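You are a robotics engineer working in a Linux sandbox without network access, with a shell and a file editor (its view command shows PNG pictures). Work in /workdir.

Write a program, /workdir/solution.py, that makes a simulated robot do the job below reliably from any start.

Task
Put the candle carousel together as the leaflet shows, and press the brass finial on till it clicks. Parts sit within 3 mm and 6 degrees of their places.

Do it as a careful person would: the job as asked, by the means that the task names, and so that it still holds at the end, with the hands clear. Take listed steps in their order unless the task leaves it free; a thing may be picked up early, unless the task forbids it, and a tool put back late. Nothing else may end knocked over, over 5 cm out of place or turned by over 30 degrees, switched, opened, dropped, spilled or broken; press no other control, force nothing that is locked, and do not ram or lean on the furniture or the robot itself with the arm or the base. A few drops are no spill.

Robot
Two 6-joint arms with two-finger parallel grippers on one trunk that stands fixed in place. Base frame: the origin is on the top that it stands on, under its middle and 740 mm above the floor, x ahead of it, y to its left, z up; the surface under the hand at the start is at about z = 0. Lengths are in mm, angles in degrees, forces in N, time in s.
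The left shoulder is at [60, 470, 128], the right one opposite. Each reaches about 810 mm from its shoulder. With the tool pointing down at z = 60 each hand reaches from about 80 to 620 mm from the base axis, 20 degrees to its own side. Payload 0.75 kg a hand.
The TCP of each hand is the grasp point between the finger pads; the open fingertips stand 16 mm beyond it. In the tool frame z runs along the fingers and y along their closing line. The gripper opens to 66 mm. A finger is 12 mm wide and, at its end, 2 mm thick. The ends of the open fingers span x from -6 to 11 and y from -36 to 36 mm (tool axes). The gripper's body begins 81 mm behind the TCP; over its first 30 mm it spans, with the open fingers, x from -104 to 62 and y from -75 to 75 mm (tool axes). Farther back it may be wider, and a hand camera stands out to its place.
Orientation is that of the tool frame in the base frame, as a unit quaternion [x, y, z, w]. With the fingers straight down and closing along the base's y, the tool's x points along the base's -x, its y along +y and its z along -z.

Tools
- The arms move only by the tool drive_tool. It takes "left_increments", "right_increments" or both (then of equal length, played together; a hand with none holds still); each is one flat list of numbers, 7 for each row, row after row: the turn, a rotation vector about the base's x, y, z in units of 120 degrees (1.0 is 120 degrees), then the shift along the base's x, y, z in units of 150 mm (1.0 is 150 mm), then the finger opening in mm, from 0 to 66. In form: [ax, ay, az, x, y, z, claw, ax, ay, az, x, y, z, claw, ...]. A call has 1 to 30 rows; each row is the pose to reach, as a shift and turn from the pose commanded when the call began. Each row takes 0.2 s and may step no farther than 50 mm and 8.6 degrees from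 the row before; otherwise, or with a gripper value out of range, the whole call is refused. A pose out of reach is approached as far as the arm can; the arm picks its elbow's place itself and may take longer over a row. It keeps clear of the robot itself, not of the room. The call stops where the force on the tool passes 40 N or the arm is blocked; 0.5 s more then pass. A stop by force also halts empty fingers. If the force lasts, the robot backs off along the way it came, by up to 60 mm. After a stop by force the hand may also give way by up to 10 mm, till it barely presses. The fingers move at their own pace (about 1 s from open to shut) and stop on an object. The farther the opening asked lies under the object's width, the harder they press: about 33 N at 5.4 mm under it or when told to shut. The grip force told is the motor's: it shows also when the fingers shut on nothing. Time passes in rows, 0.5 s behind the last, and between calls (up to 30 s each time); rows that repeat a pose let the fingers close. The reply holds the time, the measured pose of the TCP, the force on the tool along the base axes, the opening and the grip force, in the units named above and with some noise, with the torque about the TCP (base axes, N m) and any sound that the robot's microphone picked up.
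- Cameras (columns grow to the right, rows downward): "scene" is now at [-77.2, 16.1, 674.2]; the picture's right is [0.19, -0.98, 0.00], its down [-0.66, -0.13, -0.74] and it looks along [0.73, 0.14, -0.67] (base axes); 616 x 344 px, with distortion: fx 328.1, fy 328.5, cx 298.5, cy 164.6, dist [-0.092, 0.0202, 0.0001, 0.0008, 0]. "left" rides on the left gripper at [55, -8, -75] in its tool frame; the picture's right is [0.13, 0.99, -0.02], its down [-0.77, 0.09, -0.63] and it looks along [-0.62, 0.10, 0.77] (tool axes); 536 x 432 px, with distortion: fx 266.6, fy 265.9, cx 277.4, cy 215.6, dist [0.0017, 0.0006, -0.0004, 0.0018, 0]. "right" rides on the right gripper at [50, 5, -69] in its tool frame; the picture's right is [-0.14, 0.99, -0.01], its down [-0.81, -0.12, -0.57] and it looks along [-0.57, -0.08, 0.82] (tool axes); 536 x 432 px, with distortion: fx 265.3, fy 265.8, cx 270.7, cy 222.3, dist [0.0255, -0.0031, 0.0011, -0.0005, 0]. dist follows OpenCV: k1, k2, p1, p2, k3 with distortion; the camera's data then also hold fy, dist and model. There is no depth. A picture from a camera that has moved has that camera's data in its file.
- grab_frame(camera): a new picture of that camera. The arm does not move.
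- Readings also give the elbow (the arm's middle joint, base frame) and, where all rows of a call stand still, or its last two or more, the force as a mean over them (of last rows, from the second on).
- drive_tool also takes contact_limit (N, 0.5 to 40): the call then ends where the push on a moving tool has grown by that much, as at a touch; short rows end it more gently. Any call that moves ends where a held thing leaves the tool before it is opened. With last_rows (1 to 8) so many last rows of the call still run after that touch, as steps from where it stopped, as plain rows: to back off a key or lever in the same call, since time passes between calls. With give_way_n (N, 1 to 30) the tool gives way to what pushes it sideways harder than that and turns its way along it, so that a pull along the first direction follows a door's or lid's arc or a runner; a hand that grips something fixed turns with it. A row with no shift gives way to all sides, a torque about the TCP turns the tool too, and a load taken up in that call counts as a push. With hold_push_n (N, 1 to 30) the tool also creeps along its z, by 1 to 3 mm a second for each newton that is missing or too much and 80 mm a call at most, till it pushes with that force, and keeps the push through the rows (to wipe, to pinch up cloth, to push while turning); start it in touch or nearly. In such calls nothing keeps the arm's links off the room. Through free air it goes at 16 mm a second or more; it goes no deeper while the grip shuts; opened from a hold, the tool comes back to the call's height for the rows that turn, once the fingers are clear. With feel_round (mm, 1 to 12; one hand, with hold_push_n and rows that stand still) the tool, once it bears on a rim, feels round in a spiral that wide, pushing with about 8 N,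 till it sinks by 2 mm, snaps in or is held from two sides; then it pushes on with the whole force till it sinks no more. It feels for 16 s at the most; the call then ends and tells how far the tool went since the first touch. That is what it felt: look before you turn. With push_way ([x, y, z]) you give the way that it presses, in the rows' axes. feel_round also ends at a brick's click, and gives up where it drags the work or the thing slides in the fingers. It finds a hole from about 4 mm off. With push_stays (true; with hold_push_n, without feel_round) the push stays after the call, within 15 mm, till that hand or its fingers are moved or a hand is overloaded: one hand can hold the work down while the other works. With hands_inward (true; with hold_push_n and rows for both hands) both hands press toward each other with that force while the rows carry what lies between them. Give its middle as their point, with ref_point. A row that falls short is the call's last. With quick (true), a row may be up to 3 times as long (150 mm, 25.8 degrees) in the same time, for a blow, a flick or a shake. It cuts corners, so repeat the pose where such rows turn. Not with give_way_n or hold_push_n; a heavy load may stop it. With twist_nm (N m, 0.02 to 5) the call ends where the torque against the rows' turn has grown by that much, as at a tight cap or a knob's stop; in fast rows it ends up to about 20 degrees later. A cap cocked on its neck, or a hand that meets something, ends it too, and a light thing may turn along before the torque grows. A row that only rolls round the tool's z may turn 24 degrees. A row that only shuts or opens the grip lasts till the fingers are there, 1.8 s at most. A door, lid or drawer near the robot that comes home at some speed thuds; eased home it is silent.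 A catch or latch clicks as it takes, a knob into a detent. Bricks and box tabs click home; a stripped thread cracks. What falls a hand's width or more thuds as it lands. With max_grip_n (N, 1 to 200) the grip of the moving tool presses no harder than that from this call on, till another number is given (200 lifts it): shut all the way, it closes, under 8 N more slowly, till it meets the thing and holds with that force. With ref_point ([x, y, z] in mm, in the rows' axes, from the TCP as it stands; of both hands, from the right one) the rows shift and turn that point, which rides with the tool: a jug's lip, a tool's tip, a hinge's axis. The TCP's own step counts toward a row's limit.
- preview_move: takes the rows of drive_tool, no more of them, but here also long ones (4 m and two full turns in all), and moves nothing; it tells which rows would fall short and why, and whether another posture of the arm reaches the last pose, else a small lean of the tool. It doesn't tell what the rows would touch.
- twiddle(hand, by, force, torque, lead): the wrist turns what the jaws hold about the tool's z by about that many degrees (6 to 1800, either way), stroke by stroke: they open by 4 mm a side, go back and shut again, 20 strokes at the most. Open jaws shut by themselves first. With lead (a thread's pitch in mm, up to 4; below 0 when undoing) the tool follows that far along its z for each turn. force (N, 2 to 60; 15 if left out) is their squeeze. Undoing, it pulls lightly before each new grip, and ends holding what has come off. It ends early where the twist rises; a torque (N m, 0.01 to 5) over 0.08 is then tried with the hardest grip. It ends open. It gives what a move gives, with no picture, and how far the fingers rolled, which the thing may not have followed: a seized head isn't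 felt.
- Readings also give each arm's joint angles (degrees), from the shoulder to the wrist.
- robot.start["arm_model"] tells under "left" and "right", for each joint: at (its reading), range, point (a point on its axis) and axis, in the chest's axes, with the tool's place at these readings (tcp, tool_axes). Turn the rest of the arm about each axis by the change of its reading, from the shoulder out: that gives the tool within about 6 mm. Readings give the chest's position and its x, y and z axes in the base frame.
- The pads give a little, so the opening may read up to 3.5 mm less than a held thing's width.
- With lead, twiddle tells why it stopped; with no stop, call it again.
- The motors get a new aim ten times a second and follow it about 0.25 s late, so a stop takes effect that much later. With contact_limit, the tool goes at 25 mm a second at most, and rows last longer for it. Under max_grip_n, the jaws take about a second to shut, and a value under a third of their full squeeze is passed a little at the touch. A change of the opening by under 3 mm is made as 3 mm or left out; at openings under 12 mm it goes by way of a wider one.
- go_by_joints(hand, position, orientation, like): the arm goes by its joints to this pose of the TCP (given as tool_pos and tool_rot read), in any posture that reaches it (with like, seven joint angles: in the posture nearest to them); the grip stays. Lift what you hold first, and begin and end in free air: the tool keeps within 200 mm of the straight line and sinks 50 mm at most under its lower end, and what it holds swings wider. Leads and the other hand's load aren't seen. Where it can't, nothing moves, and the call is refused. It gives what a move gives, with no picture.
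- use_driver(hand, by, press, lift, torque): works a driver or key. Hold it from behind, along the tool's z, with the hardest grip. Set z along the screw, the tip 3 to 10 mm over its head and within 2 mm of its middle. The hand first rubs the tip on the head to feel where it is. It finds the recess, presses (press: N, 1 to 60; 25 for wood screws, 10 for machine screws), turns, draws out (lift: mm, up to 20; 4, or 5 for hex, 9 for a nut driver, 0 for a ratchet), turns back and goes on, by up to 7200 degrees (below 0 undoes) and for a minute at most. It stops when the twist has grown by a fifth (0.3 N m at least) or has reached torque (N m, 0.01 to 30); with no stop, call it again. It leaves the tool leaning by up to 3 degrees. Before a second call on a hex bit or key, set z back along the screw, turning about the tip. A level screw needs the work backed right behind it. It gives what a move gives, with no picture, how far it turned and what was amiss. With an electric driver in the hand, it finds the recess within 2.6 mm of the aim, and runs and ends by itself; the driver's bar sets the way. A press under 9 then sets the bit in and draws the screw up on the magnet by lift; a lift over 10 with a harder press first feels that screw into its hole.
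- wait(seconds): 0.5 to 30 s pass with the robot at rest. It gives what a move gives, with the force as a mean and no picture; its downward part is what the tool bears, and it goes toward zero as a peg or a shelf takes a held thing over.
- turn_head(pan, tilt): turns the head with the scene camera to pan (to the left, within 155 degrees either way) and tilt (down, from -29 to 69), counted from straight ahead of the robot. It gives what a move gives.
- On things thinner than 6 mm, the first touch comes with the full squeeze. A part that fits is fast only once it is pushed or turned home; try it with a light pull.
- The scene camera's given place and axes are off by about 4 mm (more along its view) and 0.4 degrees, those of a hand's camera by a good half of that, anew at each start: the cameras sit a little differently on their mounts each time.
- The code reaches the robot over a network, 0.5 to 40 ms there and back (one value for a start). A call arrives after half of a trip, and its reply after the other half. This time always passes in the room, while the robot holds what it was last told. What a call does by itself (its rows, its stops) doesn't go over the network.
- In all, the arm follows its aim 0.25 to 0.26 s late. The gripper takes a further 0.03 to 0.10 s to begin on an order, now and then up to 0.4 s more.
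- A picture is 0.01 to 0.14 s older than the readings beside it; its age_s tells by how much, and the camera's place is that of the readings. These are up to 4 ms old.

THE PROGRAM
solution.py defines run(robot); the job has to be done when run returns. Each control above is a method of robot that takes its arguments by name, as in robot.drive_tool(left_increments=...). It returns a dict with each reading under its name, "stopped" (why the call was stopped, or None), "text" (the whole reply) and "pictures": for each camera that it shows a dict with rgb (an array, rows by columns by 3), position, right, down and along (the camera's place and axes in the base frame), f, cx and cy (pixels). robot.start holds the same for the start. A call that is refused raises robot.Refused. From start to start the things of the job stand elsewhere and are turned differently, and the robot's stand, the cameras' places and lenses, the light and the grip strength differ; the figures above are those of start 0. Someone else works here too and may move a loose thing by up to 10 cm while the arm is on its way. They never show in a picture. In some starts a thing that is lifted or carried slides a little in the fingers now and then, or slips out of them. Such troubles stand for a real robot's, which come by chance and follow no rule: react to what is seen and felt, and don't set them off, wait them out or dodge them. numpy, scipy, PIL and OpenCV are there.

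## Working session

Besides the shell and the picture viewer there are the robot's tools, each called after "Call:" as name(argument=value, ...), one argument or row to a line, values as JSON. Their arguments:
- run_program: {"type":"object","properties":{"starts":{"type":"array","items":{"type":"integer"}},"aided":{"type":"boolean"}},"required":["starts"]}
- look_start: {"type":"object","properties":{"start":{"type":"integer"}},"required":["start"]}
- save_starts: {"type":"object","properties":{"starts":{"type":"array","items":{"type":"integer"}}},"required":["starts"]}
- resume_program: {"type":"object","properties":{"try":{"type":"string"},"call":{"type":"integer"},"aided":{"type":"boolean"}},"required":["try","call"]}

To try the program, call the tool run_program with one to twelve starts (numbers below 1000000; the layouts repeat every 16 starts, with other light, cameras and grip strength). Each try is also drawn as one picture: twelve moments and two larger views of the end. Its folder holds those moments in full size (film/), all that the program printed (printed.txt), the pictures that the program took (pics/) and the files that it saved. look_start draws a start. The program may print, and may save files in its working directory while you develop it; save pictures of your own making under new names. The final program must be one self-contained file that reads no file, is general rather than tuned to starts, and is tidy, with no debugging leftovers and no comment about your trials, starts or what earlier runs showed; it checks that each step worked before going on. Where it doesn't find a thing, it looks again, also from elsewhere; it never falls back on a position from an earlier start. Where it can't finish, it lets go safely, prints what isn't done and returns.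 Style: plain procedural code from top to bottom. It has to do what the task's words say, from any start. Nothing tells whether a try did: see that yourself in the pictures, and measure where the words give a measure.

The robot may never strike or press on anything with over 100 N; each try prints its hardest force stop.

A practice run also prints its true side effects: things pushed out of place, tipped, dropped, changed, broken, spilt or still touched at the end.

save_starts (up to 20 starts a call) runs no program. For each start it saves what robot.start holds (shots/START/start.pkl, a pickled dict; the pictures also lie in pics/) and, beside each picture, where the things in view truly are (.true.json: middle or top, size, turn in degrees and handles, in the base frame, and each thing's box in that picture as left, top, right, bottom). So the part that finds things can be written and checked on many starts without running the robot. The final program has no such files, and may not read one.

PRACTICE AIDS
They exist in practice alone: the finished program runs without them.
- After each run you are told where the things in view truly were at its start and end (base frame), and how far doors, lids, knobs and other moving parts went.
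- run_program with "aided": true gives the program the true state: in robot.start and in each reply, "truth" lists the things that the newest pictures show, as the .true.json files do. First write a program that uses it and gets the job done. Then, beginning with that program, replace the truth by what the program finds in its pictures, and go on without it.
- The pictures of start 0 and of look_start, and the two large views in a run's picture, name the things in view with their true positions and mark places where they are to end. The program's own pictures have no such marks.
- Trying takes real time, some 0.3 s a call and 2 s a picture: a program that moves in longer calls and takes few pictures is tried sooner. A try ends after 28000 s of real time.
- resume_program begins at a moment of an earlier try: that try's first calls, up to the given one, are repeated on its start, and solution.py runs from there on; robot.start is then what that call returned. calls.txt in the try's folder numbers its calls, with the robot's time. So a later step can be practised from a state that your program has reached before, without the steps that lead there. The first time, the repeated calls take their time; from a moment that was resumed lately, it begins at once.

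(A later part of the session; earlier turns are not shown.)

```bash
cd /workdir && cat dev/src/60_search.py dev/src/80_looking.py
```

```text
# ---------------------------------------------------------------- searching pictures for things

# For each colour: log(red / green), log(green / blue) and log(brightness), then how far each of them varies.
PALETTE = np.array([(-0.5, 0.29, 4.7, 0.22, 0.2, 0.5), (0.65, 0.6, 5.3, 0.2, 0.28, 0.4), (0.95, 0.13, 4.95, 0.35, 0.25, 0.5),
                    (0.27, 0.18, 4.45, 0.15, 0.16, 0.4), (0.04, 0.1, 5.45, 0.1, 0.12, 0.45),
                    (0.3, 0.8, 4.7, 0.16, 0.27, 0.6), (0.24, 0.4, 5.15, 0.13, 0.17, 0.5), (0, 0, 5, 0.2, 0.2, 0.6)],
                   np.float32)
# How well each thing's shape usually fits its edges in a picture.
CLARITY = {**dict.fromkeys(SHAPES, 0.72), **dict.fromkeys(FURNITURE, 0.45),
           "pillar": 0.52, "tree": 0.54, "finial": 0.57, "candle": 0.66}
BENCH = np.array([[150, -640], [820, 640]])
ASPECTS = unit([d for d in product(range(-2, 3), repeat=3) if max(map(abs, d)) == 2] + np.array([0.03, 0.02, 0.01]))


def likeness(view, colour):
    """How well each pixel matches a colour."""
    if colour not in view.colours:
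        red, green, blue = np.log(blur(np.asarray(view.picture["rgb"], np.float32), 1) + 8).transpose(2, 0, 1)
        tint = np.dstack([red - green, green - blue, np.maximum(red, green)])
        view.colours[colour] = np.exp(-0.5 * (((tint - PALETTE[colour, :3]) / PALETTE[colour, 3:]) ** 2).sum(2))
    return view.colours[colour]


def aspects(form):
    """For each side from which a shape may be seen: some edge samples and some points of its surface."""
    if form.aspects is None:
        edges, spots, skin = [], [], some(np.arange(len(form.skin)), 150)
        for eye in form.middle + ASPECTS * (250 + 2 * form.radius):
            picks, rim = outline(form, eye)
            weight = np.cumsum(norm(form.along[picks], axis=1) * (1 + rim[picks]))
            picks = picks[np.searchsorted(weight, np.linspace(0, weight[-1], 100, endpoint=False))]
            lifted = form.point[picks] + 0.15 * (form.first[picks] + form.second[picks])
            edges.append(some(picks[~hidden(form, eye, lifted)], 40))
            spots.append(some(skin[~hidden(form, eye, form.skin[skin], -0.3)], 16))
        form.aspects = np.array(edges), np.array(spots)
    return form.aspects


def find_table_edges(world, view):
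    """The table's far edge and its two ends, as frames whose x axis points off the table."""
    M, middle = inverse(place_of(view)) @ place_of(world.table), middle_of(named(world, "base")[0]) * [1, 1, 0]
    for side, span in ((0, (-520, 520)), (90, (-150, 300)), (-90, (-300, 150))):
        lines = (shift(middle) @ turn(Z, side + np.arange(-8, 8, 0.4))[:, None]
                 @ shift(np.outer(np.arange(*((380, 800) if side else (150, 450)), 3), X))).reshape(-1, 4, 4)
        score = 0
        for x in (-8, 8):
            pixels = project(view, apply(M @ lines, X * x + np.outer(np.linspace(*span, 50), Y)))
            score += (read_at(grain(view, 1.5), pixels) * doubled(np.gradient(pixels, axis=1))).sum((1, 2))
        world.table_edges.append(lines[score.argmax()])


def room_on_table(world, points):
    """How far points are from the table's edges."""
    return np.min([points[..., 0] - BENCH[0, 0]] + [-apply(inverse(edge), points)[..., 0] for edge in world.table_edges], 0)


def clear_of(view, bulk):
    """A mask of the pixels that the balls leave uncovered."""
    mask, bulk = np.ones(view.picture["rgb"].shape[:2], np.float32), bulk[bulk[:, 2] > bulk[:, 3] + 8]
    for pixel, radius in zip(project(view, bulk[:, :3]).round(), view.picture["f"] * bulk[:, 3] / bulk[:, 2]):
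        cv2.circle(mask, (int(pixel[0]), int(pixel[1])), int(radius + 0.7), 0, -1)
    return mask


def unexplained(world, view, but=()):
    """What is left of a view without the robot, the known parts and the known edges."""
    back = inverse(place_of(view))
    free = clear_of(view, np.vstack([view.robot] + [carried(back @ place_of(part), np.insert(part.shape.skin, 3, 1.7, 1))
                                                    for part in world.parts if part.known and part not in but]))
    novel = cv2.erode(free, np.ones((3, 3)))
    for body in world.bodies:
        if body.known and body.name in FURNITURE:
            pixels, tangents, _ = imaged(view, body.shape, back @ place_of(body), showing(world, view, body, 2000))
            ends = (pixels[:, None] + unit(tangents)[:, None] * [[-2], [2]]) * 16
            cv2.polylines(novel, list(ends.round().astype(np.int32)), False, 0.2, 3, cv2.LINE_8, 4)
    for edge in world.table_edges:
        band = apply(back @ place_of(world.table) @ edge @ shift(np.outer(range(-700, 700, 50), Y)),
                     np.array([(-14, 0, 0), (14, 0, 0), (14, 50, 0), (-14, 50, 0)]))
        for piece in band[band[..., 2].min(1) > 40]:
            cv2.fillConvexPoly(novel, project(view, piece).round().astype(np.int32), 0)
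    return Record(view=view, back=back, open=clear_of(view, view.robot), free=free, grain={0: grain(view, 0) * novel[..., None]})


def resemblance(form, poses, leftovers, sigma):
    """How much the views look as if the shape stood at each of the poses."""
    edges, spots = aspects(form)
    total, weights = np.zeros(len(poses)), np.zeros(len(poses))
    for left in leftovers:
        M = left.back @ poses
        middles = apply(M, form.middle)
        seen = np.nonzero(in_picture(left.view, project(left.view, middles)))[0]
        if len(seen):
            M, middles = M[seen], middles[seen]
            side = (np.einsum("ni,nij->nj", middles, M[:, :3, :3]) @ ASPECTS.T).argmin(1)
            pixels, onward, inside = (project(left.view, apply(M, points).astype(np.float32)) for points in (
                form.point[edges][side], (form.point + form.along)[edges][side], form.skin[spots][side]))
            edged = (read_at(grain(left, sigma), pixels) * doubled(onward - pixels)).sum(2)
            edged = np.tanh(2 * edged).reshape(len(seen), 8, -1).mean(2)
            painted = sum(read_at(likeness(left.view, colour), inside) * (form.paint[spots][side] == colour)
                          for colour in set(form.paint))
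            painted = (painted * read_at(left.free, inside)).mean(1)
            weight = np.minimum(1, form.radius * 12 / norm(middles, axis=1))
            total[seen] += weight * (edged.mean(1) - 0.3 * edged.std(1) + 0.1) * (painted + 0.05)
            weights[seen] += weight * read_at(left.open, inside).mean(1) ** 2
    return total / (weights + 0.5)


def hollowness(form, poses, leftovers):
    """How much darker the views are inside the shape's upper holes than round them, for each of the poses."""
    rims, total = (form.kind == HOLE) & (form.first[:, 2] > 0), 0
    for left in leftovers:
        inner, outer = (project(left.view, apply(left.back @ poses, form.point[rims] + form.outward[rims] * mm)) for mm in (-2, 2))
        inside, around = (read_at(left.view.light, pixels)[..., 0] + 0.004 for pixels in (inner, outer))
        total += (np.tanh(3 * (around - inside) / (around + inside)) * read_at(left.open, inner)).mean(1)
    return total / len(leftovers)


def relief(world):
    """The height of the trays and the base over the table, on a 4 mm grid."""
    heights = np.zeros(np.ptp(BENCH, axis=0)[::-1] // 4 + 1, np.float32)
    for body in world.bodies:
        if body.known and body.name in ("base", "pillar tray", "vane tray"):
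            points = apply(inverse(place_of(world.table)) @ place_of(body), body.shape.skin)
            cells = (np.clip(points[:, :2], *BENCH) - BENCH[0]) // 4
            np.maximum.at(heights, tuple(cells.T[::-1].astype(int)), points[:, 2])
    return heights


def guesses(world, name, leftovers):
    """Poses worth a closer look: in the part's seats, and at rest wherever there is something of its colour."""
    form, random, table = world.shapes[name], world.random, place_of(world.table)
    turns = RESTS[name] @ shift(-form.skin[form.paint == form.paint.min()].mean(0))
    lying = random.integers(len(turns), size=(300, 300))
    spots, heights = np.dstack(np.meshgrid(*np.linspace(*BENCH, 300).T)), relief(world) * (name not in FURNITURE)
    levels = read_at(heights, (spots - BENCH[0]) / 4) - apply(turns, form.corners)[..., 2].min(1)[lying]
    total, weights = 0, 0.5
    for left in leftovers:
        pixels = project(left.view, apply(left.back @ table, np.dstack([spots, levels])).astype(np.float32))
        busy = 0.05 + blur(norm(left.grain[0], axis=2), 4) if name not in FURNITURE else 1
        total += read_at(blur(likeness(left.view, form.paint.min()) * left.free, 2) * busy, pixels)
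        weights += read_at(left.free, pixels)
    odds = (total / weights).astype(float) ** 3 + 1e-12
    odds = (odds / (blur(odds, 8) + odds.mean() / 20) ** (0 if name in FURNITURE else 0.7)).ravel()  # lone patches get their share
    odds *= spots[..., 1].ravel() * {"vane tray": 1, "pillar tray": -1}.get(name, 0) >= 0
    odds *= room_on_table(world, np.dstack([spots, levels])).ravel() > 0
    picks = random.choice(len(odds), 8000, p=odds / odds.sum())
    yaws = random.uniform(-1, 1, len(picks)) * (45 if name in FURNITURE else 180)
    leans = random.normal(size=(len(picks), 6)) * errors(0, 30) * random.random((len(picks), 1)) ** 2
    poses = (shift(np.insert(spots.reshape(-1, 2)[picks], 2, 0, 1)) @ turn(Z, yaws)
             @ twist(leans * (name not in FURNITURE)) @ turns[lying.ravel()[picks]])
    points = apply(poses, np.vstack([some(form.corners, 60), some(form.skin, 20)]))
    poses[:, 2, 3] += (read_at(heights, (points[..., :2] - BENCH[0]) / 4 - 0.5) - points[..., 2]).max(1)
    seated = [place_of(seat.carrier) @ seat.pose @ turn(Z, range(0, 360, 6))
              for seat in seats(world, name, RACKS) + seats(world, name, HOMES)]
    return np.vstack([table @ poses, *seated])


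def best_guesses(world, name, views, count):
    """The most promising poses for a kind of thing, each improved by trial and error, the best first."""
    form = world.shapes[name]
    leftovers = [unexplained(world, view) for view in views]
    poses = guesses(world, name, leftovers)
    scores, middles, kept = resemblance(form, poses, leftovers, 3), apply(poses, form.middle), []
    for _ in range(count):
        kept.append(scores.argmax())
        scores[norm(middles - middles[kept[-1]], axis=1) < form.radius / 2] *= 0.85
        scores[kept[-1]] = -1
    poses = poses[kept] @ shift(form.middle)
    free = np.array([2, 2, 0, 0, 0, 0.7] if name in FURNITURE else [0.8, 0.8, 0.4, 1.2, 1.2, 1.5])
    for sigma, step in ((3, 12), (3, 8), (3, 6), (3, 4), (1.5, 4), (1.5, 2), (1.5, 2), (1.5, 1), (0, 1), (0, 0.5)):
        moves = world.random.normal(size=(30, count, 6)) * free * errors(step, step) * np.linspace(0, 1.3, 30)[:, None, None]
        tries = shift(poses[:, :3, 3]) @ twist(moves) @ shift(-poses[:, :3, 3]) @ poses
        scores = resemblance(form, tries.reshape(-1, 4, 4) @ shift(-form.middle), leftovers, sigma).reshape(30, count)
        poses, scores = tries[scores.argmax(0), np.arange(count)], scores.max(0)
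    order = np.argsort(-scores)
    return poses[order] @ shift(-form.middle), scores[order]


def overlaps(world, thing):
    """Whether a part would sit inside something else, or lie sunk into what is under it."""
    points = apply(place_of(thing), some(thing.shape.skin, 60))
    depths = [outside(other.shape, apply(inverse(place_of(other)), points)) + (3 if other.name in FURNITURE else -3)
              for other in world.bodies if other.known and other is not thing
              and norm(middle_of(other) - middle_of(thing)) < other.shape.radius + thing.shape.radius]
    if abs(place_of(thing)[2, 2]) < 0.7:
        points = apply(inverse(place_of(world.table)), points)[None]
        depths.append(points[..., 2] + 3 - read_at(cv2.erode(relief(world), None), (points[..., :2] - BENCH[0]) / 4 - 0.5))
    return thing.name not in FURNITURE and any(np.mean(depth < 0) > 0.25 for depth in depths)


def best_views(world, thing, views):
    return sorted(views, key=lambda view: -len(showing(world, view, thing)))[:4]


def turned_over(form):
    """Most parts look much the same this way up."""
    return shift(Z * 2 * np.median(form.skin[:, 2])) @ turn(X, 180)


def turn_over(world, part):
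    """Takes a part to lie the other way up, in the same place."""
    part.pose = part.pose @ turned_over(part.shape)
    F = adjoint(turned_over(part.shape))
    world.spread[part.slot] = F @ world.spread[part.slot]
    world.spread[:, part.slot] = world.spread[:, part.slot] @ F.T


def fit_either_way(world, thing, views):
    """Only its peg tells which way up a vane is, and only its ends a lying candle; what shows of them is added up over time."""
    if thing.seat or not (thing.name == "vane" or thing.name == "candle" and place_of(thing)[2, 2] < 0.7):
        return fit(world, thing, views)
    matches, sureness = [], min(thing.sureness, 8)
    for sign in (1, -1):
        matches.append(fit(world, thing, views))
        telling = outside(thing.shape, apply(turned_over(thing.shape), matches[-1].points)) > 1.5
        sureness += sign * (matches[-1].hits[telling] - 0.3).sum()
        turn_over(world, thing)
    if thing.known: note("twin", thing.name, thing.sureness, sureness)  # DEV
    thing.sureness = abs(sureness)
    if sureness < 0:
        turn_over(world, thing)
    return matches[int(sureness < 0)]


def try_at(world, thing, pose, views):
    """Fits a thing of unknown place near a pose, in the views that show most of it."""
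    put(world, thing, world.table, inverse(place_of(world.table)) @ pose)
    loosen(world, thing, *(((12, 12, 0), (0, 0, 2)) if thing.name in FURNITURE else (3, 6)))
    thing.sureness = 0
    return NO_MATCH if overlaps(world, thing) else fit_either_way(world, thing, best_views(world, thing, views))


def lookalikes(thing, pose, rank):
    """A guessed pose, and those that it is easily mistaken for."""
    if thing.name == "base":
        return pose @ turn(Z, range(0, 90, 5 if rank < 2 else 90))
    return [pose, pose @ turned_over(thing.shape)] if pose[2, 2] < 0.7 and thing.name not in ("vane", "candle") else [pose]


def find(world, name, views, least):
    """Searches the views for the things of that name whose places aren't known; they must fit to that share of what is usual.

    If one stays missing, the places that came nearest are kept as hunches."""
    missing, form, finds = [body for body in named(world, name) if not body.known], world.shapes[name], []
    if missing:
        poses, scores = best_guesses(world, name, views, 16 + 3 * len(missing))
        for rank in np.nonzero(scores > max(0.11, scores[0] / 2))[0]:
            for pose in lookalikes(missing[0], poses[rank], rank):
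                match = try_at(world, missing[0], pose, views)
                merit = match.quality * match.count / (match.count + 10) / CLARITY[name]
                finds.append(Record(pose=pose, quality=match.quality, merit=merit + min(scores[rank], 0.3) / 2 - 0.1))
    hunches = []
    for found in sorted(finds, key=lambda found: -found.merit - 0.04 * found.pose[2, 2]):
< truncated lines 254-301 >
... 3] > room.floor + ROOMY + 10)]])
    cameras = tool_at(arm, joints) @ arm.camera.pose
    local = apply(inverse(cameras), points)
    pixels = project(arm.lens, local)
    seen = read_at(clear_of(arm.lens, carried(inverse(arm.camera.pose), bulk_of(arm, visible_hand))), pixels)
    seen *= in_picture(arm.lens, pixels) * np.minimum(1, distance / norm(local, axis=2)) ** 3
    likes = liking(cameras[:, :3, 3]) * (1 - abs(joints - joints[0]).max(1) / 900) * np.where(np.arange(len(joints)), 1, 1.15)
    batches = np.array_split(np.argsort(-likes * (seen @ wants)), len(joints) // 200 + 1)
    best = Record(merit=0)
    for i in islice((i for batch in batches for i in batch[clearance(room, arm, joints[batch], bulk_of(arm)) >= ROOMY - 1]), 40):
        eye = cameras[i, :3, 3]
        if likes[i] * seen[i] @ wants > best.merit:
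            seen[i] *= ~behind_things(world, eye, points + 3 * unit(eye - points), [a.load for a in world.arms])
            if screen is not None:
                seen[i] *= ~behind_balls(screen - [*eye, 0], points - eye)
            best = max(best, Record(merit=likes[i] * seen[i] @ wants, joints=joints[i], seen=seen[i]), key=lambda view: view.merit)
    return best


def look_over(world, spots, wants, count, distance):
    """Pictures from the head and from so many places of the hands, which show the spots as much as each is wanted.

    The hands stay above the height of any part whose place isn't known."""
    for arm in world.arms:
        park(world, arm)
    views, eyes = [take_view(world, None)], [0 * Z]
    floor = max([0] + [part.shape.corners[:, 2].max() for part in world.parts if not part.known])

    def liking(places):
        return np.tanh(norm(places[:, None] - eyes, axis=2).min(1) / 110) * np.exp(-((places[:, 2] - 250) / 150) ** 2)

    for _ in range(count):
        room, options = surroundings(world, floor=floor), []
        for arm in world.arms:
            room.company = [posture(partner(world, arm))]
            options.append(viewpoint(world, room, arm, spots, wants, max(distance, floor + 120), liking))
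        best = int(options[1].merit > options[0].merit)
        if options[best].merit > 0:
            travel(world, world.arms[best], options[best].joints, floor)
            views.append(take_view(world, world.arms[best]))
            eyes.append(place_of(views[-1])[:3, 3])
            wants = wants * (1 - 0.75 * options[best].seen)
            for body in world.bodies[:3]:
                if body.known:
                    track(world, body, views[-1:], 0.38)
    return views


def calibrate(world):
    """Finds the furniture from the head, then learns each arm's errors from how its camera sees the base."""
    base = world.bodies[0]
    for arm in world.arms:
        park(world, arm)
    take_readings(world, world.robot.turn_head(pan=world.random.uniform(-3, 3), tilt=50))
    scene = take_view(world, None)
    if not all([find(world, name, [scene], 0.6) for name in ("base", "leaflet")]):
        raise Trouble("the base or the leaflet was not found")
    find_table_edges(world, scene)
    for arm in world.arms:
        rim, eyes = apply(place_of(base), spokes(24) * 100 + Z * 30), [0 * Z]
        for _ in range(3):
            view = viewpoint(world, surroundings(world, floor=180), arm, rim, np.ones(len(rim)), 270, lambda places: np.tanh(
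                norm(places[:, None] - eyes, axis=2).min(1) / 120))
            if not view.merit:
                raise Trouble("the base is out of sight")
            travel(world, arm, view.joints, 180)
            if not track(world, base, [take_view(world, arm)], 0.42):
                raise Trouble("the base is not where it was seen")
            eyes.append(place_of(arm.camera)[:3, 3])
        park(world, arm)
    if not track(world, base, [take_view(world, None)], 0.33):
        raise Trouble("the base has moved")


def still_there(world, body, views):
    """False only if the views show the thing's place well, and not the thing."""
    match = fit(world, body, best_views(world, body, views))
    note("still", body.name, match.quality, match.count)  # DEV
    if match.quality > 0.33:
        adopt(world, match)
    return match.count < 60 or match.quality > (0.36 if body.name == "base" else 0.16 if body.seat else 0.27)


def find_base_again(world, views):
    """The base has been moved, with all that is on it."""
    base, riders = world.bodies[0], fitted(world)
    before = base.pose
    for body in (base, *riders):
        body.known = False
    found = find(world, "base", views, 0.8)
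    quarters = round(heading((inverse(base.pose) @ before)[:3, 0]) / 90)
    put(world, base, world.table, base.pose @ turn(Z, 90 * quarters) if found else before, (3, 3, 0), (0, 0, 2))
    for body in (base, *riders):
        body.known = True
    if not (found and track(world, base, best_views(world, base, views))):
        raise Trouble("the base was not found")


def skew_in(seat, part):
    """How far a part is turned from the nearest way in which it fits its seat."""
    return wrap(heading((inverse(seat_pose(seat)) @ place_of(part))[:3, 0]), {"vane": 360, "cross": 90}.get(part.name, 1e-6))


def height_over(seat, part):
    return (inverse(seat_pose(seat)) @ place_of(part))[2, 3]


def centre_in(world, seat, part, height=0.0, doubt=0.3):
    """Takes a part to be on its seat's axis, but for the play that it has there; a vane hangs in its play."""
    yaw = heading((inverse(seat_pose(seat)) @ place_of(part))[:3, 0]) - skew_in(seat, part)
    lean = 2 if part.name in ("hub", "vane") else 1
    put(world, part, seat.carrier, seat.pose @ shift(Z * height) @ turn(Z, yaw) @ turn(Y, 3 * (part.name == "vane")),
        (0.3, 0.3, doubt), (lean, lean, 3))


def settle(world, part, views, within):
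    """Counts a part as fitted if it is so near to the bottom of a seat; a finial whose click wasn't heard must sit right down."""
    for seat in free_seats(world, part.name, HOMES):
        off = inverse(seat_pose(seat)) @ place_of(part)
        if norm(off[:3, 3]) < 15: note("settle", part.name, off[:3, 3], angle(off[:3, 2], Z), skew_in(seat, part))  # DEV
        if ((seat.carrier.name == "base" or seat.carrier.seat) and norm(off[:3, 3]) < 6
                and angle(off[:3, 2], Z) < 9 and abs(skew_in(seat, part)) < 14):
            centre_in(world, seat, part, off[2, 3], 2)
            track(world, part, views, 0.25)
            note("settled", height_over(seat, part))  # DEV
            if height_over(seat, part) < (0.6 if part.name == "finial" and not world.clicked else within):
                part.seat = seat


def examine(world, part, views):
    """Finds which way round a loose part is, and whether it is in its place after all."""
    if part.name in ("pillar", "cross", "hub") and place_of(part)[2, 2] < 0:
        turn_over(world, part)
    if part.name in ("spindle", "hub"):
        find_spin(world, part, views)
    settle(world, part, views, 2.2)


def find_the_rest(world, views):
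    """Searches the views for all that is missing, the clearest finds first."""
    for name in ("pillar tray", "vane tray"):
        find(world, name, views, 0.6)
    for least in (0.9, 0.85, 0.8):
        for name in ("spindle", "cross", "hub", "toadstool", "tree", "candle", "pillar", "vane", "finial"):
            find(world, name, views, least)
            for part in loose(world, name):
                examine(world, part, best_views(world, part, views))


def likely_places(world):
    """Where missing parts were last seen, or else the free seats in their racks."""
    return [place for part in world.parts if not part.known
            for place in part.haunts[-3:] or [seat_pose(seat)[:3, 3] for seat in free_seats(world, part.name, RACKS)]]


def survey(world, count, hints=()):
    """Looks the table over, above all round the hints; checks what is known, and searches for the rest, at last from near by."""
    spots = np.array(list(product(range(180, 800, 35), range(-600, 601, 35), [20.0])))
    spots[::3, 2] = 90
    ahead, aside, _ = apply(inverse(place_of(named(world, "leaflet")[0])), spots).T
    spots = spots[(room_on_table(world, spots) > 0) & ((ahead > 0) | (abs(aside) > 211))]
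    wants = np.where(spots[:, 0] > 330, 1, 0.3) + sum(8 * np.exp(-(norm(spots - hint, axis=1) / 130) ** 2) for hint in hints)
    tops = [middle_of(part) + Z * (np.ptp(part.shape.corners[:, 2]) / 2 + 3) for part in fitted(world)]
    unsettle(world)
    views = look_over(world, np.vstack([spots, *tops]), np.r_[wants, [15] * len(tops)], count, 280)
    dump(world, "survey", views)  # DEV
    if not still_there(world, world.bodies[0], views):
        find_base_again(world, views)
    track_rotors(world, views, 180)
    for body in world.bodies[1:]:
        locked = body.seat and body.name in LOCKED_BY and fitted(world, LOCKED_BY[body.name])
        if body.known and body.name != "leaflet" and body.parent.name != "hand" and not locked:
            if not still_there(world, body, views):
                forget(world, body)
            elif body.name in ("pillar", "candle"):
                body.seat = None  # they stay as high as they are left, so their height is measured anew below
    find_the_rest(world, views)
    snapshot(world, "survey", views)  # DEV
    for name, place in [(name, place) for name, _ in STEPS for place in world.hunches[name]][:6]:
        if not all(part.known for part in named(world, name)):
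            note("hunch", name, place)  # DEV
            find_the_rest(world, look_over(world, place + spokes(8) * 25 + Z * 10, np.ones(8), 3, 0))
            note("closer", [norm(place_of(view)[:3, 3] - place).round() for view in world.views[-3:]])  # DEV


def unsettle(world):
    """Allows that the base has been pushed a little, and that the parts on it have moved within their play."""
    loosen(world, world.bodies[0], (1.5, 1.5, 0), (0, 0, 1))
    for part in fitted(world):
        centre_in(world, part.seat, part)


def find_spin(world, rotor, views, most=180):
    """Turns the base, the spindle or the hub to where the views show its holes and the parts that stand in them."""
    spins = wrap(np.arange(0, 2 * most, 2), 2 * most)
    riders = [part for part in fitted(world) if part.parent is rotor and part.seat.pose[:2, 3].any()]
    leftovers = [unexplained(world, view, [rotor, *riders]) for view in views]
    poses = place_of(rotor) @ turn(Z, spins)
    scores = sum((resemblance(part.shape, poses @ part.pose, leftovers, 3) for part in riders),
                 0.4 * np.maximum(0, hollowness(rotor.shape, poses, leftovers)) - abs(spins) / 1e4)
    note("spin", rotor.name, spins[scores.argmax()], scores.max(), scores[0])  # DEV
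    if scores.max() > 1.3 * scores[0] + 0.05 + 0.01 * len(riders):
        spin = turn(Z, spins[scores.argmax()])
        rotor.pose = rotor.pose @ spin
        for hub in named(world, "hub"):
            if hub.parent is rotor:
                hub.pose = inverse(spin) @ hub.pose
        loosen(world, rotor, 0.3, (0, 0, 3))
        track(world, rotor, views)


def track_rotors(world, views, most):
    """Follows turns of up to so many degrees of the base, and of the spindle and the hub with what rides on them."""
    find_spin(world, world.bodies[0], best_views(world, world.bodies[0], views), most)
    for rotor in fitted(world, "spindle", "hub"):
        track(world, rotor, best_views(world, rotor, views))
        dragged = rotor.name == "spindle" and fitted(world, "hub")
        find_spin(world, rotor, best_views(world, rotor, views), 180 if dragged else most)
        for part in fitted(world, "vane") if rotor.name == "hub" else fitted(world, "toadstool", "tree"):
            track(world, part, best_views(world, part, views))


def track_carousel(world, views):
    """Finds the base and what turns on it anew, after they may have been touched."""
    unsettle(world)
    if not still_there(world, world.bodies[0], views):
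        raise Trouble("the base is not where it was")
    track_rotors(world, views, 30)


def track_load(world, arm, views):
    """Finds how the held part lies between the pads; it may have come square to them, swung about them, or slid."""
    part, held = arm.load, arm.load.pose
    sides = held[:3, FLAT_SIDES[part.name]].T if part.name in FLAT_SIDES else [unit(Y - held[:3, 2] * held[1, 2])]
    squarings = [unit(np.cross(side, Y) * side[1]) * np.arccos(min(1, abs(side[1])))
                 for side in sides if abs(side[1]) > 0.4] or [0 * Z]

    def assume(pose, mm):
        put(world, part, arm.hand, pose)
        loosen(world, part, (mm, 1, mm), (1.5 + mm, 2 * mm, 1.5 + mm), place_of(arm.hand) @ shift(PAD))

    def trial(squaring, swing=0, slide=0 * Z, mm=5):
        pose = shift(PAD + slide) @ turn(Y, swing) @ twist([0, 0, 0, *squaring]) @ shift(-PAD) @ held
        skin = apply(pose, part.shape.skin) - PAD
        aside = norm(skin[:, ::2], axis=1)
        pinched = skin[aside < aside.min() + 4, 1]
        assume(shift(-Y * (pinched.min() + pinched.max()) / 2) @ pose, mm)
        match = fit(world, part, views)
        return Record(merit=match.quality * match.count / (match.count + 8) - 0.01 * mm - (abs(swing) + 2 * norm(slide)) / 1000,
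                      pose=part.pose @ twist(match.gain[part.slot] @ match.errors) if match.count else held)

    trials = [trial(squaring * share, mm=mm) for squaring in squarings
              for share in np.linspace(0, 1, int(norm(squaring) / DEG / 8) + 1) for mm in (1.5, 5)]
    if max(each.merit for each in trials) < 0.8 * CLARITY[part.name]:
        for squaring in squarings:
            trials += [trial(squaring, swing) for swing in range(-90, 91, 12)]
            trials += [trial(squaring, 0, mm * way) for mm in (8, 16, 26) for way in (X, -X, Z, -Z, -held[:3, 2])]
    assume(max(trials, key=lambda each: each.merit).pose, 1.5)
    if track(world, part, views, 0.36):
        return True
    assume(held, 2)
    return False


def watch(world, arm, postures, points, distance):
    """Brings the other hand's camera to where it sees the points from the side, clear of the arm's postures."""
    open_hand(world, partner(world, arm))
    room, tool = surroundings(world), tool_at(arm, postures[-1])
    room.company = [posture(arm), *postures]
    middle = points.mean(0)
    own = unit(middle - apply(tool, arm.camera.pose[:3, 3]))

    def liking(places):
        sights = unit(middle - places)
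        return (0.2 + norm(np.cross(sights, own), axis=1)) * np.exp(-((sights[:, 2] + 0.55) / 0.6) ** 2)

    screen = carried(tool, visible_hand(arm.gap))
    for farther in (1, 1.35, 1.8):
        view = viewpoint(world, room, partner(world, arm), points, np.ones(len(points)), distance * farther, liking, screen)
        if view.merit > 0.04 * len(points):
            break
    if not view.merit:
        raise Trouble("the other hand finds no place to watch from")
    travel(world, partner(world, arm), view.joints)
```

```bash
cd /workdir && sed -n 245,270p dev/src/60_search.py; sed -n 1,45p dev/src/80_looking.py; cat dev/src/90_task.py
```

```text
    if missing:
        poses, scores = best_guesses(world, name, views, 16 + 3 * len(missing))
        for rank in np.nonzero(scores > max(0.11, scores[0] / 2))[0]:
            for pose in lookalikes(missing[0], poses[rank], rank):
                match = try_at(world, missing[0], pose, views)
                merit = match.quality * match.count / (match.count + 10) / CLARITY[name]
                finds.append(Record(pose=pose, quality=match.quality, merit=merit + min(scores[rank], 0.3) / 2 - 0.1))
    hunches = []
    for found in sorted(finds, key=lambda found: -found.merit - 0.04 * found.pose[2, 2]):
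        place = apply(found.pose, form.middle)
        if missing and found.merit > least:
            match = try_at(world, missing[0], found.pose, views)
            if match.quality > 0.9 * found.quality:
                note("find", name, middle_of(missing[0]).round(), found.pose[2, 2], match.quality, match.count, found.merit)  # DEV
                adopt(world, match)
                if not overlaps(world, missing[0]):
                    missing.pop(0).known = True
        if found.merit > least / 2 and all(norm(place - hunch) > 50 for hunch in hunches):
            hunches.append(place)
    world.hunches[name] = hunches[:2 * len(missing)]
    return not missing


# ---------------------------------------------------------------- looking

def take_view(world, arm):
    """A new picture from a hand's camera, or from the head's if no arm is given."""
    camera = arm.name if arm else "scene"
    view = new_view(world, world.robot.grab_frame(camera=camera)["pictures"][camera], arm)
    if arm and arm.gap > 65 and not arm.fingers.known:
        arm.fingers.known = track(world, arm.fingers, [view], 0.5)
    return view


def track(world, thing, views, least=0.33):
    """Refines a thing's pose from the views, if it shows in them about where it is thought to be."""
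    match = fit_either_way(world, thing, views)
    found = match.quality * match.count / (match.count + 8) > least
    before = place_of(thing)  # DEV
    if found:
        adopt(world, match)
    note("track", thing.name, found, match.quality, match.count, untwist(inverse(before) @ place_of(thing)) / errors(1, 1))  # DEV
    return found


def viewpoint(world, room, arm, points, wants, distance, liking, screen=None):
    """The posture from which an arm's camera sees most of what is wanted, and how well it sees each point.

    liking rates places for the camera; the screen is more balls that will be in the way."""
    random, count = world.random, 5000
    targets = points[random.choice(len(points), count, p=wants / wants.sum())]
    tools = pointing(heading(targets - SHOULDERS[arm.name]) + random.uniform(-70, 70, count),
                     random.uniform(-10, 75, count), random.normal(0, 60, count))
    sights = unit(random.uniform((-0.4, -0.4, 1), (0.4, 0.3, 1), (count, 3))) * random.uniform(1, 1.6, (count, 1)) * distance
    tools[:, :3, 3] = targets - (tools @ arm.camera.pose @ shift(sights))[:, :3, 3]
    joints = joints_for(arm, tools, 1)
    joints = np.vstack([posture(arm), joints[(leeway(joints) > 6) & (tools[:, 2, 3] > room.floor + ROOMY + 10)]])
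    cameras = tool_at(arm, joints) @ arm.camera.pose
    local = apply(inverse(cameras), points)
    pixels = project(arm.lens, local)
    seen = read_at(clear_of(arm.lens, carried(inverse(arm.camera.pose), bulk_of(arm, visible_hand))), pixels)
    seen *= in_picture(arm.lens, pixels) * np.minimum(1, distance / norm(local, axis=2)) ** 3
    likes = liking(cameras[:, :3, 3]) * (1 - abs(joints - joints[0]).max(1) / 900) * np.where(np.arange(len(joints)), 1, 1.15)
    batches = np.array_split(np.argsort(-likes * (seen @ wants)), len(joints) // 200 + 1)
    best = Record(merit=0)
    for i in islice((i for batch in batches for i in batch[clearance(room, arm, joints[batch], bulk_of(arm)) >= ROOMY - 1]), 40):
        eye = cameras[i, :3, 3]
        if likes[i] * seen[i] @ wants > best.merit:
# ---------------------------------------------------------------- the steps of the job

def raised(pose, height):
    return shift(Z * height) @ pose


def make_way(world, arm, postures):
    """Parks the other arm if it is near any of the postures."""
    room, other = surroundings(world, world.bodies, floor=-500), partner(world, arm)
    room.company = [posture(other)]
    if clearance(room, arm, np.array(postures), FIST).min() < ROOMY:
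        park(world, other)


def sight_of(world, arm, part, tool):
    """A picture of the part from the hand, which goes on toward the tool pose while its camera looks past the part."""
    for _ in range(5):
        view, way = take_view(world, arm), (place_of(arm.hand) - tool)[:3, 3]
        if len(showing(world, view, part)) > 25 or norm(way) < 25:
            break
        glide(world, arm, shift(0.6 * way) @ tool)
    return view


def fetch(world, name):
    """Takes up a part of that name."""
    pick = plan_pick(world, name)
    arm, part, planned = pick.arm, pick.part, place_of(pick.part)
    note("PICK", name, arm.name, planned[:3, 3].round(), pick.cost, pick.joints.round(), "tilt", angle(pick.grip[:3, 2], -Z), apply(pick.grip, PAD), pick.opening, pick.gate.tightest, pick.gate.free)  # DEV
    tool, spot = planned @ pick.grip, apply(pick.grip, PAD)
    make_way(world, arm, [pick.gate.joints, pick.joints])
    open_hand(world, arm, pick.opening)
    travel(world, arm, pick.gate.joints)
    part.setbacks += 1
    for doubt, least in ((3, max(0.3, 0.45 - 0.03 * part.setbacks)), (1, 0.2)):
        loosen(world, part, doubt, doubt)
        if not track(world, part, [sight_of(world, arm, part, tool)], least):
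            snapshot(world, "lost", world.views[-1:], part)  # DEV
            forget(world, part)
            raise Trouble(f"the {name} is not where it was")
        snapshot(world, "pick", world.views[-1:], part)  # DEV
        if norm(apply(place_of(part), spot) - apply(planned, spot)) > 9 or angle(place_of(part)[:3, 2], planned[:3, 2]) > 12:
            return
        goal = shift(apply(place_of(part), spot) - apply(planned, spot)) @ tool
        if doubt > 1:
            glide(world, arm, shift(6 * unit(place_of(arm.hand)[:3, 3] - goal[:3, 3]) + 2 * Z) @ goal)
    glide(world, arm, raised(goal, 1), 4)
    line_up(world, arm, goal, PAD, 0.8)
    set_claw(world, arm, 0)
    note("gap", arm.gap, width_of(world, name))  # DEV
    if not width_of(world, name) / 2 < arm.gap < width_of(world, name) + (3 if pick.seat else 20):
        set_claw(world, arm, pick.opening)
        forget(world, part)
        raise Trouble(f"the fingers missed the {name}")
    attach(world, part, arm.hand)
    arm.load, arm.held_gap, part.seat, part.misses = part, arm.gap, None, 0
    glide(world, arm, raised(place_of(arm.hand), 22), 4, freely=False)
    back_out(world, arm)


def release(world, arm, carrier):
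    if arm.load:
        attach(world, arm.load, carrier)
        loosen(world, arm.load, 1.5, 3)
        arm.load = None
    back_out(world, arm)


def look_at_work(world, arm):
    """Measures the held part and the carousel with both hands' cameras."""
    views = [take_view(world, each) for each in world.arms]
    track_carousel(world, views)
    found = track_load(world, arm, views)
    snapshot(world, "work", views, arm.load)  # DEV
    if not found:
        raise Trouble(f"the {arm.load.name} is not seen in the hand")


def tool_for(arm, seat, height):
    """The tool's pose that holds the part so high over its seat; a round part is held from the side that was planned."""
    pose = seat_pose(seat) @ shift(Z * height)
    if HOLDS[arm.load.name][1] is ROUND:
        pose = pose @ turn(Z, heading((inverse(pose) @ tool_at(arm, seat.joints) @ arm.load.pose)[:3, 0]))
    tool = pose @ inverse(arm.load.pose)
    if norm(untwist(inverse(tool) @ tool_at(arm, seat.joints))[3:]) > 30 * DEG:
        raise Trouble(f"the {arm.load.name} or its seat has turned")
    return tool


def enter(world, arm, seat, mouth):
    """Lines the part up just over the mouth of its seat, and dips it in by the shoulder alone, which keeps it on its line."""
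    part = arm.load
    for offset in (0 * Z, 0 * Z, *spokes(3) * 0.4, 0 * Z, *spokes(4) * 0.8):
        if abs(height_over(seat, part) - mouth - 5) > 2:
            glide(world, arm, tool_for(arm, seat, mouth + 5), 4)
        look_at_work(world, arm)
        joints = joints_for(arm, shift(offset) @ tool_for(arm, seat, mouth - 0.5), bend_of(posture(arm)))
        if not np.isfinite(joints).all():
            break
        upward = np.eye(6)[1] / levers(arm, joints, place_of(part)[:3, 3])[2, 1] / DEG
        line_up(world, arm, tool_at(arm, joints + 4.5 * upward), part.pose[:3, 3], 0.3)
        for depth in (4, 6, 10) if part.name == "candle" else (4, 5.5):
            follow(world, arm, posture(arm) - np.outer((0.5, 1), upward * (height_over(seat, part) - mouth + depth)), freely=False)
            note("enter", offset, (inverse(seat_pose(seat)) @ place_of(part))[:3, 3] - Z * mouth, "F", world.reply[arm.name + "_contact_force"])  # DEV
            if height_over(seat, part) < mouth - 3:
                look_at_work(world, arm)
                note("entered", (inverse(seat_pose(seat)) @ place_of(part))[:3, 3] - Z * mouth, angle(seat_pose(seat)[:3, 2], place_of(part)[:3, 2]))  # DEV
                if height_over(seat, part) < mouth - 2:
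                    return
                break
        glide(world, arm, raised(place_of(arm.hand), 6), 3, freely=False)
    raise Trouble(f"the {part.name} did not go into its seat")


def sink(world, arm, seat, height):
    """Slides the part down its seat's axis to that height."""
    tool = place_of(arm.hand)
    glide(world, arm, shift(seat_pose(seat)[:3, 2] * (height - height_over(seat, arm.load))) @ tool, 4, freely=False)


def push_home(world, arm, seat):
    """Presses the held part harder and harder while it is seen to stand proud."""
    for force in (3, 6, 10, 13, 16):
        look_at_work(world, arm)
        note("sunk", (inverse(seat_pose(seat)) @ place_of(arm.load))[:3, 3], "F", world.reply[arm.name + "_contact_force"])  # DEV
        if height_over(seat, arm.load) < 1:
            break
        press(world, arm, place_of(arm.load)[:3, 3], -force * Z)
    press(world, arm, place_of(arm.load)[:3, 3], -1.5 * Z)


def press_till_click(world, arm, point, forces):
    for force in forces:
        if not world.clicked and arm.lift < 31:
            press(world, arm, point, -force * Z)
            note("pressed", force, place_of(arm.hand)[:3, 3] - point, "F", world.reply[arm.name + "_contact_force"], arm.gap)  # DEV
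    press(world, arm, point, -1.5 * Z)


def click_on(world, arm, seat):
    """Presses the finial on: first as it is held, then from above with the fingertips, which cannot slide down it."""
    tool, crown = place_of(arm.hand), apply(place_of(arm.load), Z * 35.8 * world.size)
    tool = shift(crown - min(apply(tool, FINGERTIP), key=lambda corner: corner[2])) @ tool
    try:
        press_till_click(world, arm, crown, (8, 14, 20))
        if not world.clicked:
            release(world, arm, seat.carrier)
            set_claw(world, arm, 8)
            glide(world, arm, raised(tool, 8))
            line_up(world, arm, raised(tool, 3), PAD, 0.5)
            glide(world, arm, raised(tool, -1.5), 3, freely=False)
            snapshot(world, "tips", [take_view(world, each) for each in world.arms], world.parts[-1])  # DEV
            press_till_click(world, arm, crown, (14, 20, 25, 30, 35))
            snapshot(world, "tips", [take_view(world, each) for each in world.arms], world.parts[-1])  # DEV
    finally:
        release(world, arm, seat.carrier)


def insert(world, arm, seat):
    """Puts the held part into its seat and pushes it home."""
    part = arm.load
    hover = joints_for(arm, tool_for(arm, seat, seat.depth + 5), bend_of(seat.joints))
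    points = apply(seat_pose(seat) @ shift(Z * (seat.depth + 5)), np.vstack([some(part.shape.skin, 30), spokes(30) * 9]))
    watch(world, arm, [seat.gate.joints, seat.joints, hover], points, 170)
    track_carousel(world, [take_view(world, partner(world, arm))])
    travel(world, arm, seat.gate.joints)
    look_at_work(world, arm)
    glide(world, arm, tool_for(arm, seat, seat.depth + 12))
    enter(world, arm, seat, seat.depth)
    if part.name == "cross":  # it goes on over the spindle's shoulder, then onto the pillars' pegs
        enter(world, arm, seat, 21.2 * world.size)
        enter(world, arm, seat, 12 * world.size)
    sink(world, arm, seat, -1.5)
    if part.name == "finial":
        click_on(world, arm, seat)
    else:
        push_home(world, arm, seat)


def deliver(world, arm):
    """Puts the held part in its place, or else lays it down for a better grip."""
    part = arm.load
    track_load(world, arm, [take_view(world, arm)])
    snapshot(world, "held", world.views[-1:], part)  # DEV
    seat = plan_place(world, arm)
    note("PLACE", part.name, seat.carrier.name, seat_pose(seat)[:3, 3].round(), seat.cost, seat.joints.round(), seat.gate.tightest, seat.gate.free)  # DEV
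    part.misses += 1
    world.clicked = False
    if seat.depth:
        insert(world, arm, seat)
    else:
        make_way(world, arm, [seat.gate.joints, seat.joints])
        travel(world, arm, seat.gate.joints)
        glide(world, arm, tool_for(arm, seat, 12))
        sink(world, arm, seat, 0.5)
    release(world, arm, seat.carrier)
    views = [take_view(world, each) for each in (world.arms if seat.depth else [arm])]
    if seat.depth:
        track_carousel(world, views)
    found = track(world, part, views, 0.25 if seat.depth else 0.7 * CLARITY[part.name])
    snapshot(world, "placed", views, part)  # DEV
    if not found:
        forget(world, part)
        raise Trouble(f"the {part.name} is not where it was put")
    if seat.depth:
        settle(world, part, views, 1.4 if part.name == "candle" and part.setbacks < 3 else 2)
    note("PLACED", part.name, bool(part.seat))  # DEV


def lead(world, plan):
    """Slides or turns the base, or turns the hub, as planned."""
    body, planned = plan.body, place_of(plan.body)
    note("TURN", body.name, heading(plan.sweep[-1][:3, 0]), (plan.sweep[-1] @ planned - planned)[:2, 3].round(), plan.cost, [(way.arm.name, way.path[0].round(), way.path[-1].round()) for way in plan.ways])  # DEV
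    first = plan.ways[0]
    if body.name == "hub":
        watch(world, first.arm, [first.gate.joints, *first.path[::4]], apply(planned, spokes(24) * 80 + Z * 30), 220)
    else:
        make_way(world, first.arm, [first.gate.joints])
    for way in plan.ways:
        open_hand(world, way.arm, plan.opening)
        travel(world, way.arm, way.gate.joints)
    track_carousel(world, [take_view(world, arm) for arm in world.arms])
    moved = place_of(body) @ inverse(planned)
    if any(norm((moved @ way.tool - way.tool)[:3, 3]) > 7 for way in plan.ways):
        return
    for way in plan.ways:
        glide(world, way.arm, moved @ way.tool, 6)
        line_up(world, way.arm, moved @ way.tool, PAD, 1)
    if body.name == "base":
        for arm in world.arms:
            set_claw(world, arm, 0)
        note("gap", [arm.gap for arm in world.arms])  # DEV
    try:
        if min(arm.gap for arm in world.arms) < 8:
            raise Trouble("the fingers missed a cup")
        play(world, [(way.arm, aim_for(way.arm, way.path + posture(way.arm) - way.path[0], np.sign(np.gradient(way.path, axis=0))))
                     for way in plan.ways])
        note("swept", [(posture(way.arm) - way.path[-1], world.reply[way.arm.name + "_contact_force"], way.arm.gap) for way in plan.ways])  # DEV
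        body.pose = inverse(place_of(body.parent)) @ plan.sweep[-1] @ place_of(body)
    finally:
        for way in plan.ways:
            set_claw(world, way.arm, plan.opening)
    loosen(world, world.bodies[0], (5, 5, 0), (0, 0, 5))
    track_carousel(world, [take_view(world, arm) for arm in (*world.arms, None)])
    snapshot(world, "turned", world.views[-3:], body)  # DEV
    note("led", untwist(inverse(plan.sweep[-1] @ planned) @ place_of(body)) / errors(1, 1))  # DEV
    for way in plan.ways:
        back_out(world, way.arm)


def due(world):
    """The name of the next part to be fitted, if any."""
    return next((part.name for part in world.parts if not part.seat), None)


def next_step(world, name):
    """Does the next thing that is needed to fit a part of that name."""
    if holding := [arm for arm in world.arms if arm.load]:
        deliver(world, holding[0])
    elif not loose(world, name):
        raise Trouble(f"the {name} was not found")
    elif plan := plan_preparation(world, name):
        lead(world, plan)
    else:
        fetch(world, name)


def clear_hands(world):
    for arm in (*world.arms, world.arms[0]):
        with suppress(Trouble, world.robot.Refused):
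            park(world, arm)


def take_stock(world):
    """Looks the carousel over, and while something is missing, its likely places and then the whole table."""
    clear_hands(world)
    for count, hinted in ((4, True), (6, True), (15, False)):
        survey(world, count, [middle_of(world.bodies[0]), *likely_places(world)] if hinted else [])
        if all(body.known for body in world.bodies):
            break


def get_bearings(robot):
    """Finds the arms' errors and all the things; begins anew if the base is moved meanwhile."""
    for attempt in range(5):
        world = new_world(robot, attempt)
        try:
            calibrate(world)
            survey(world, 15)
            return world
        except (Trouble, robot.Refused) as trouble:
            print(f"Starting over, as {trouble}.")
    clear_hands(world)


def assemble(world):
    """Works through the steps while they lead anywhere. Takes stock after every trouble, before the cross and at the end."""
    unsure, most, troubles = not all(body.known for body in world.bodies), 0, 0
    for _ in range(200):
        try:
            checkpoint(world)  # DEV
            if unsure:
                take_stock(world)
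            name = due(world)
            if name is None:
                return
            next_step(world, name)
            unsure = due(world) != name and due(world) in ("cross", None)
        except (Trouble, world.robot.Refused) as trouble:
            print(f"Looking again, as {trouble}.")
            note("TROUBLE", trouble)  # DEV
            dump(world, "trouble")  # DEV
            unsure, troubles = True, troubles + 1
            if troubles > 8:
                return
        if len(fitted(world)) > most:
            most, troubles = len(fitted(world)), 0


def run(robot):
    robot = watched(robot)  # DEV
    world = get_bearings(robot)
    if world is None:
        print("Nothing is done: the carousel's base was not found.")
        return
    assemble(world)
    for arm in world.arms * 2:
        if arm.load:
            arm.load.misses = 3
            with suppress(Trouble, robot.Refused):
                deliver(world, arm)
    clear_hands(world)
    note("END", [(p.name, height_over(p.seat, p).round(1), skew_in(p.seat, p).round(1)) for p in fitted(world)])  # DEV
    dump(world, "end")  # DEV
    missing = [part.name for part in world.parts if not part.seat]
    print(f"Not fitted: {', '.join(missing)}." if missing else "The carousel is complete, with the finial pressed home.")
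```

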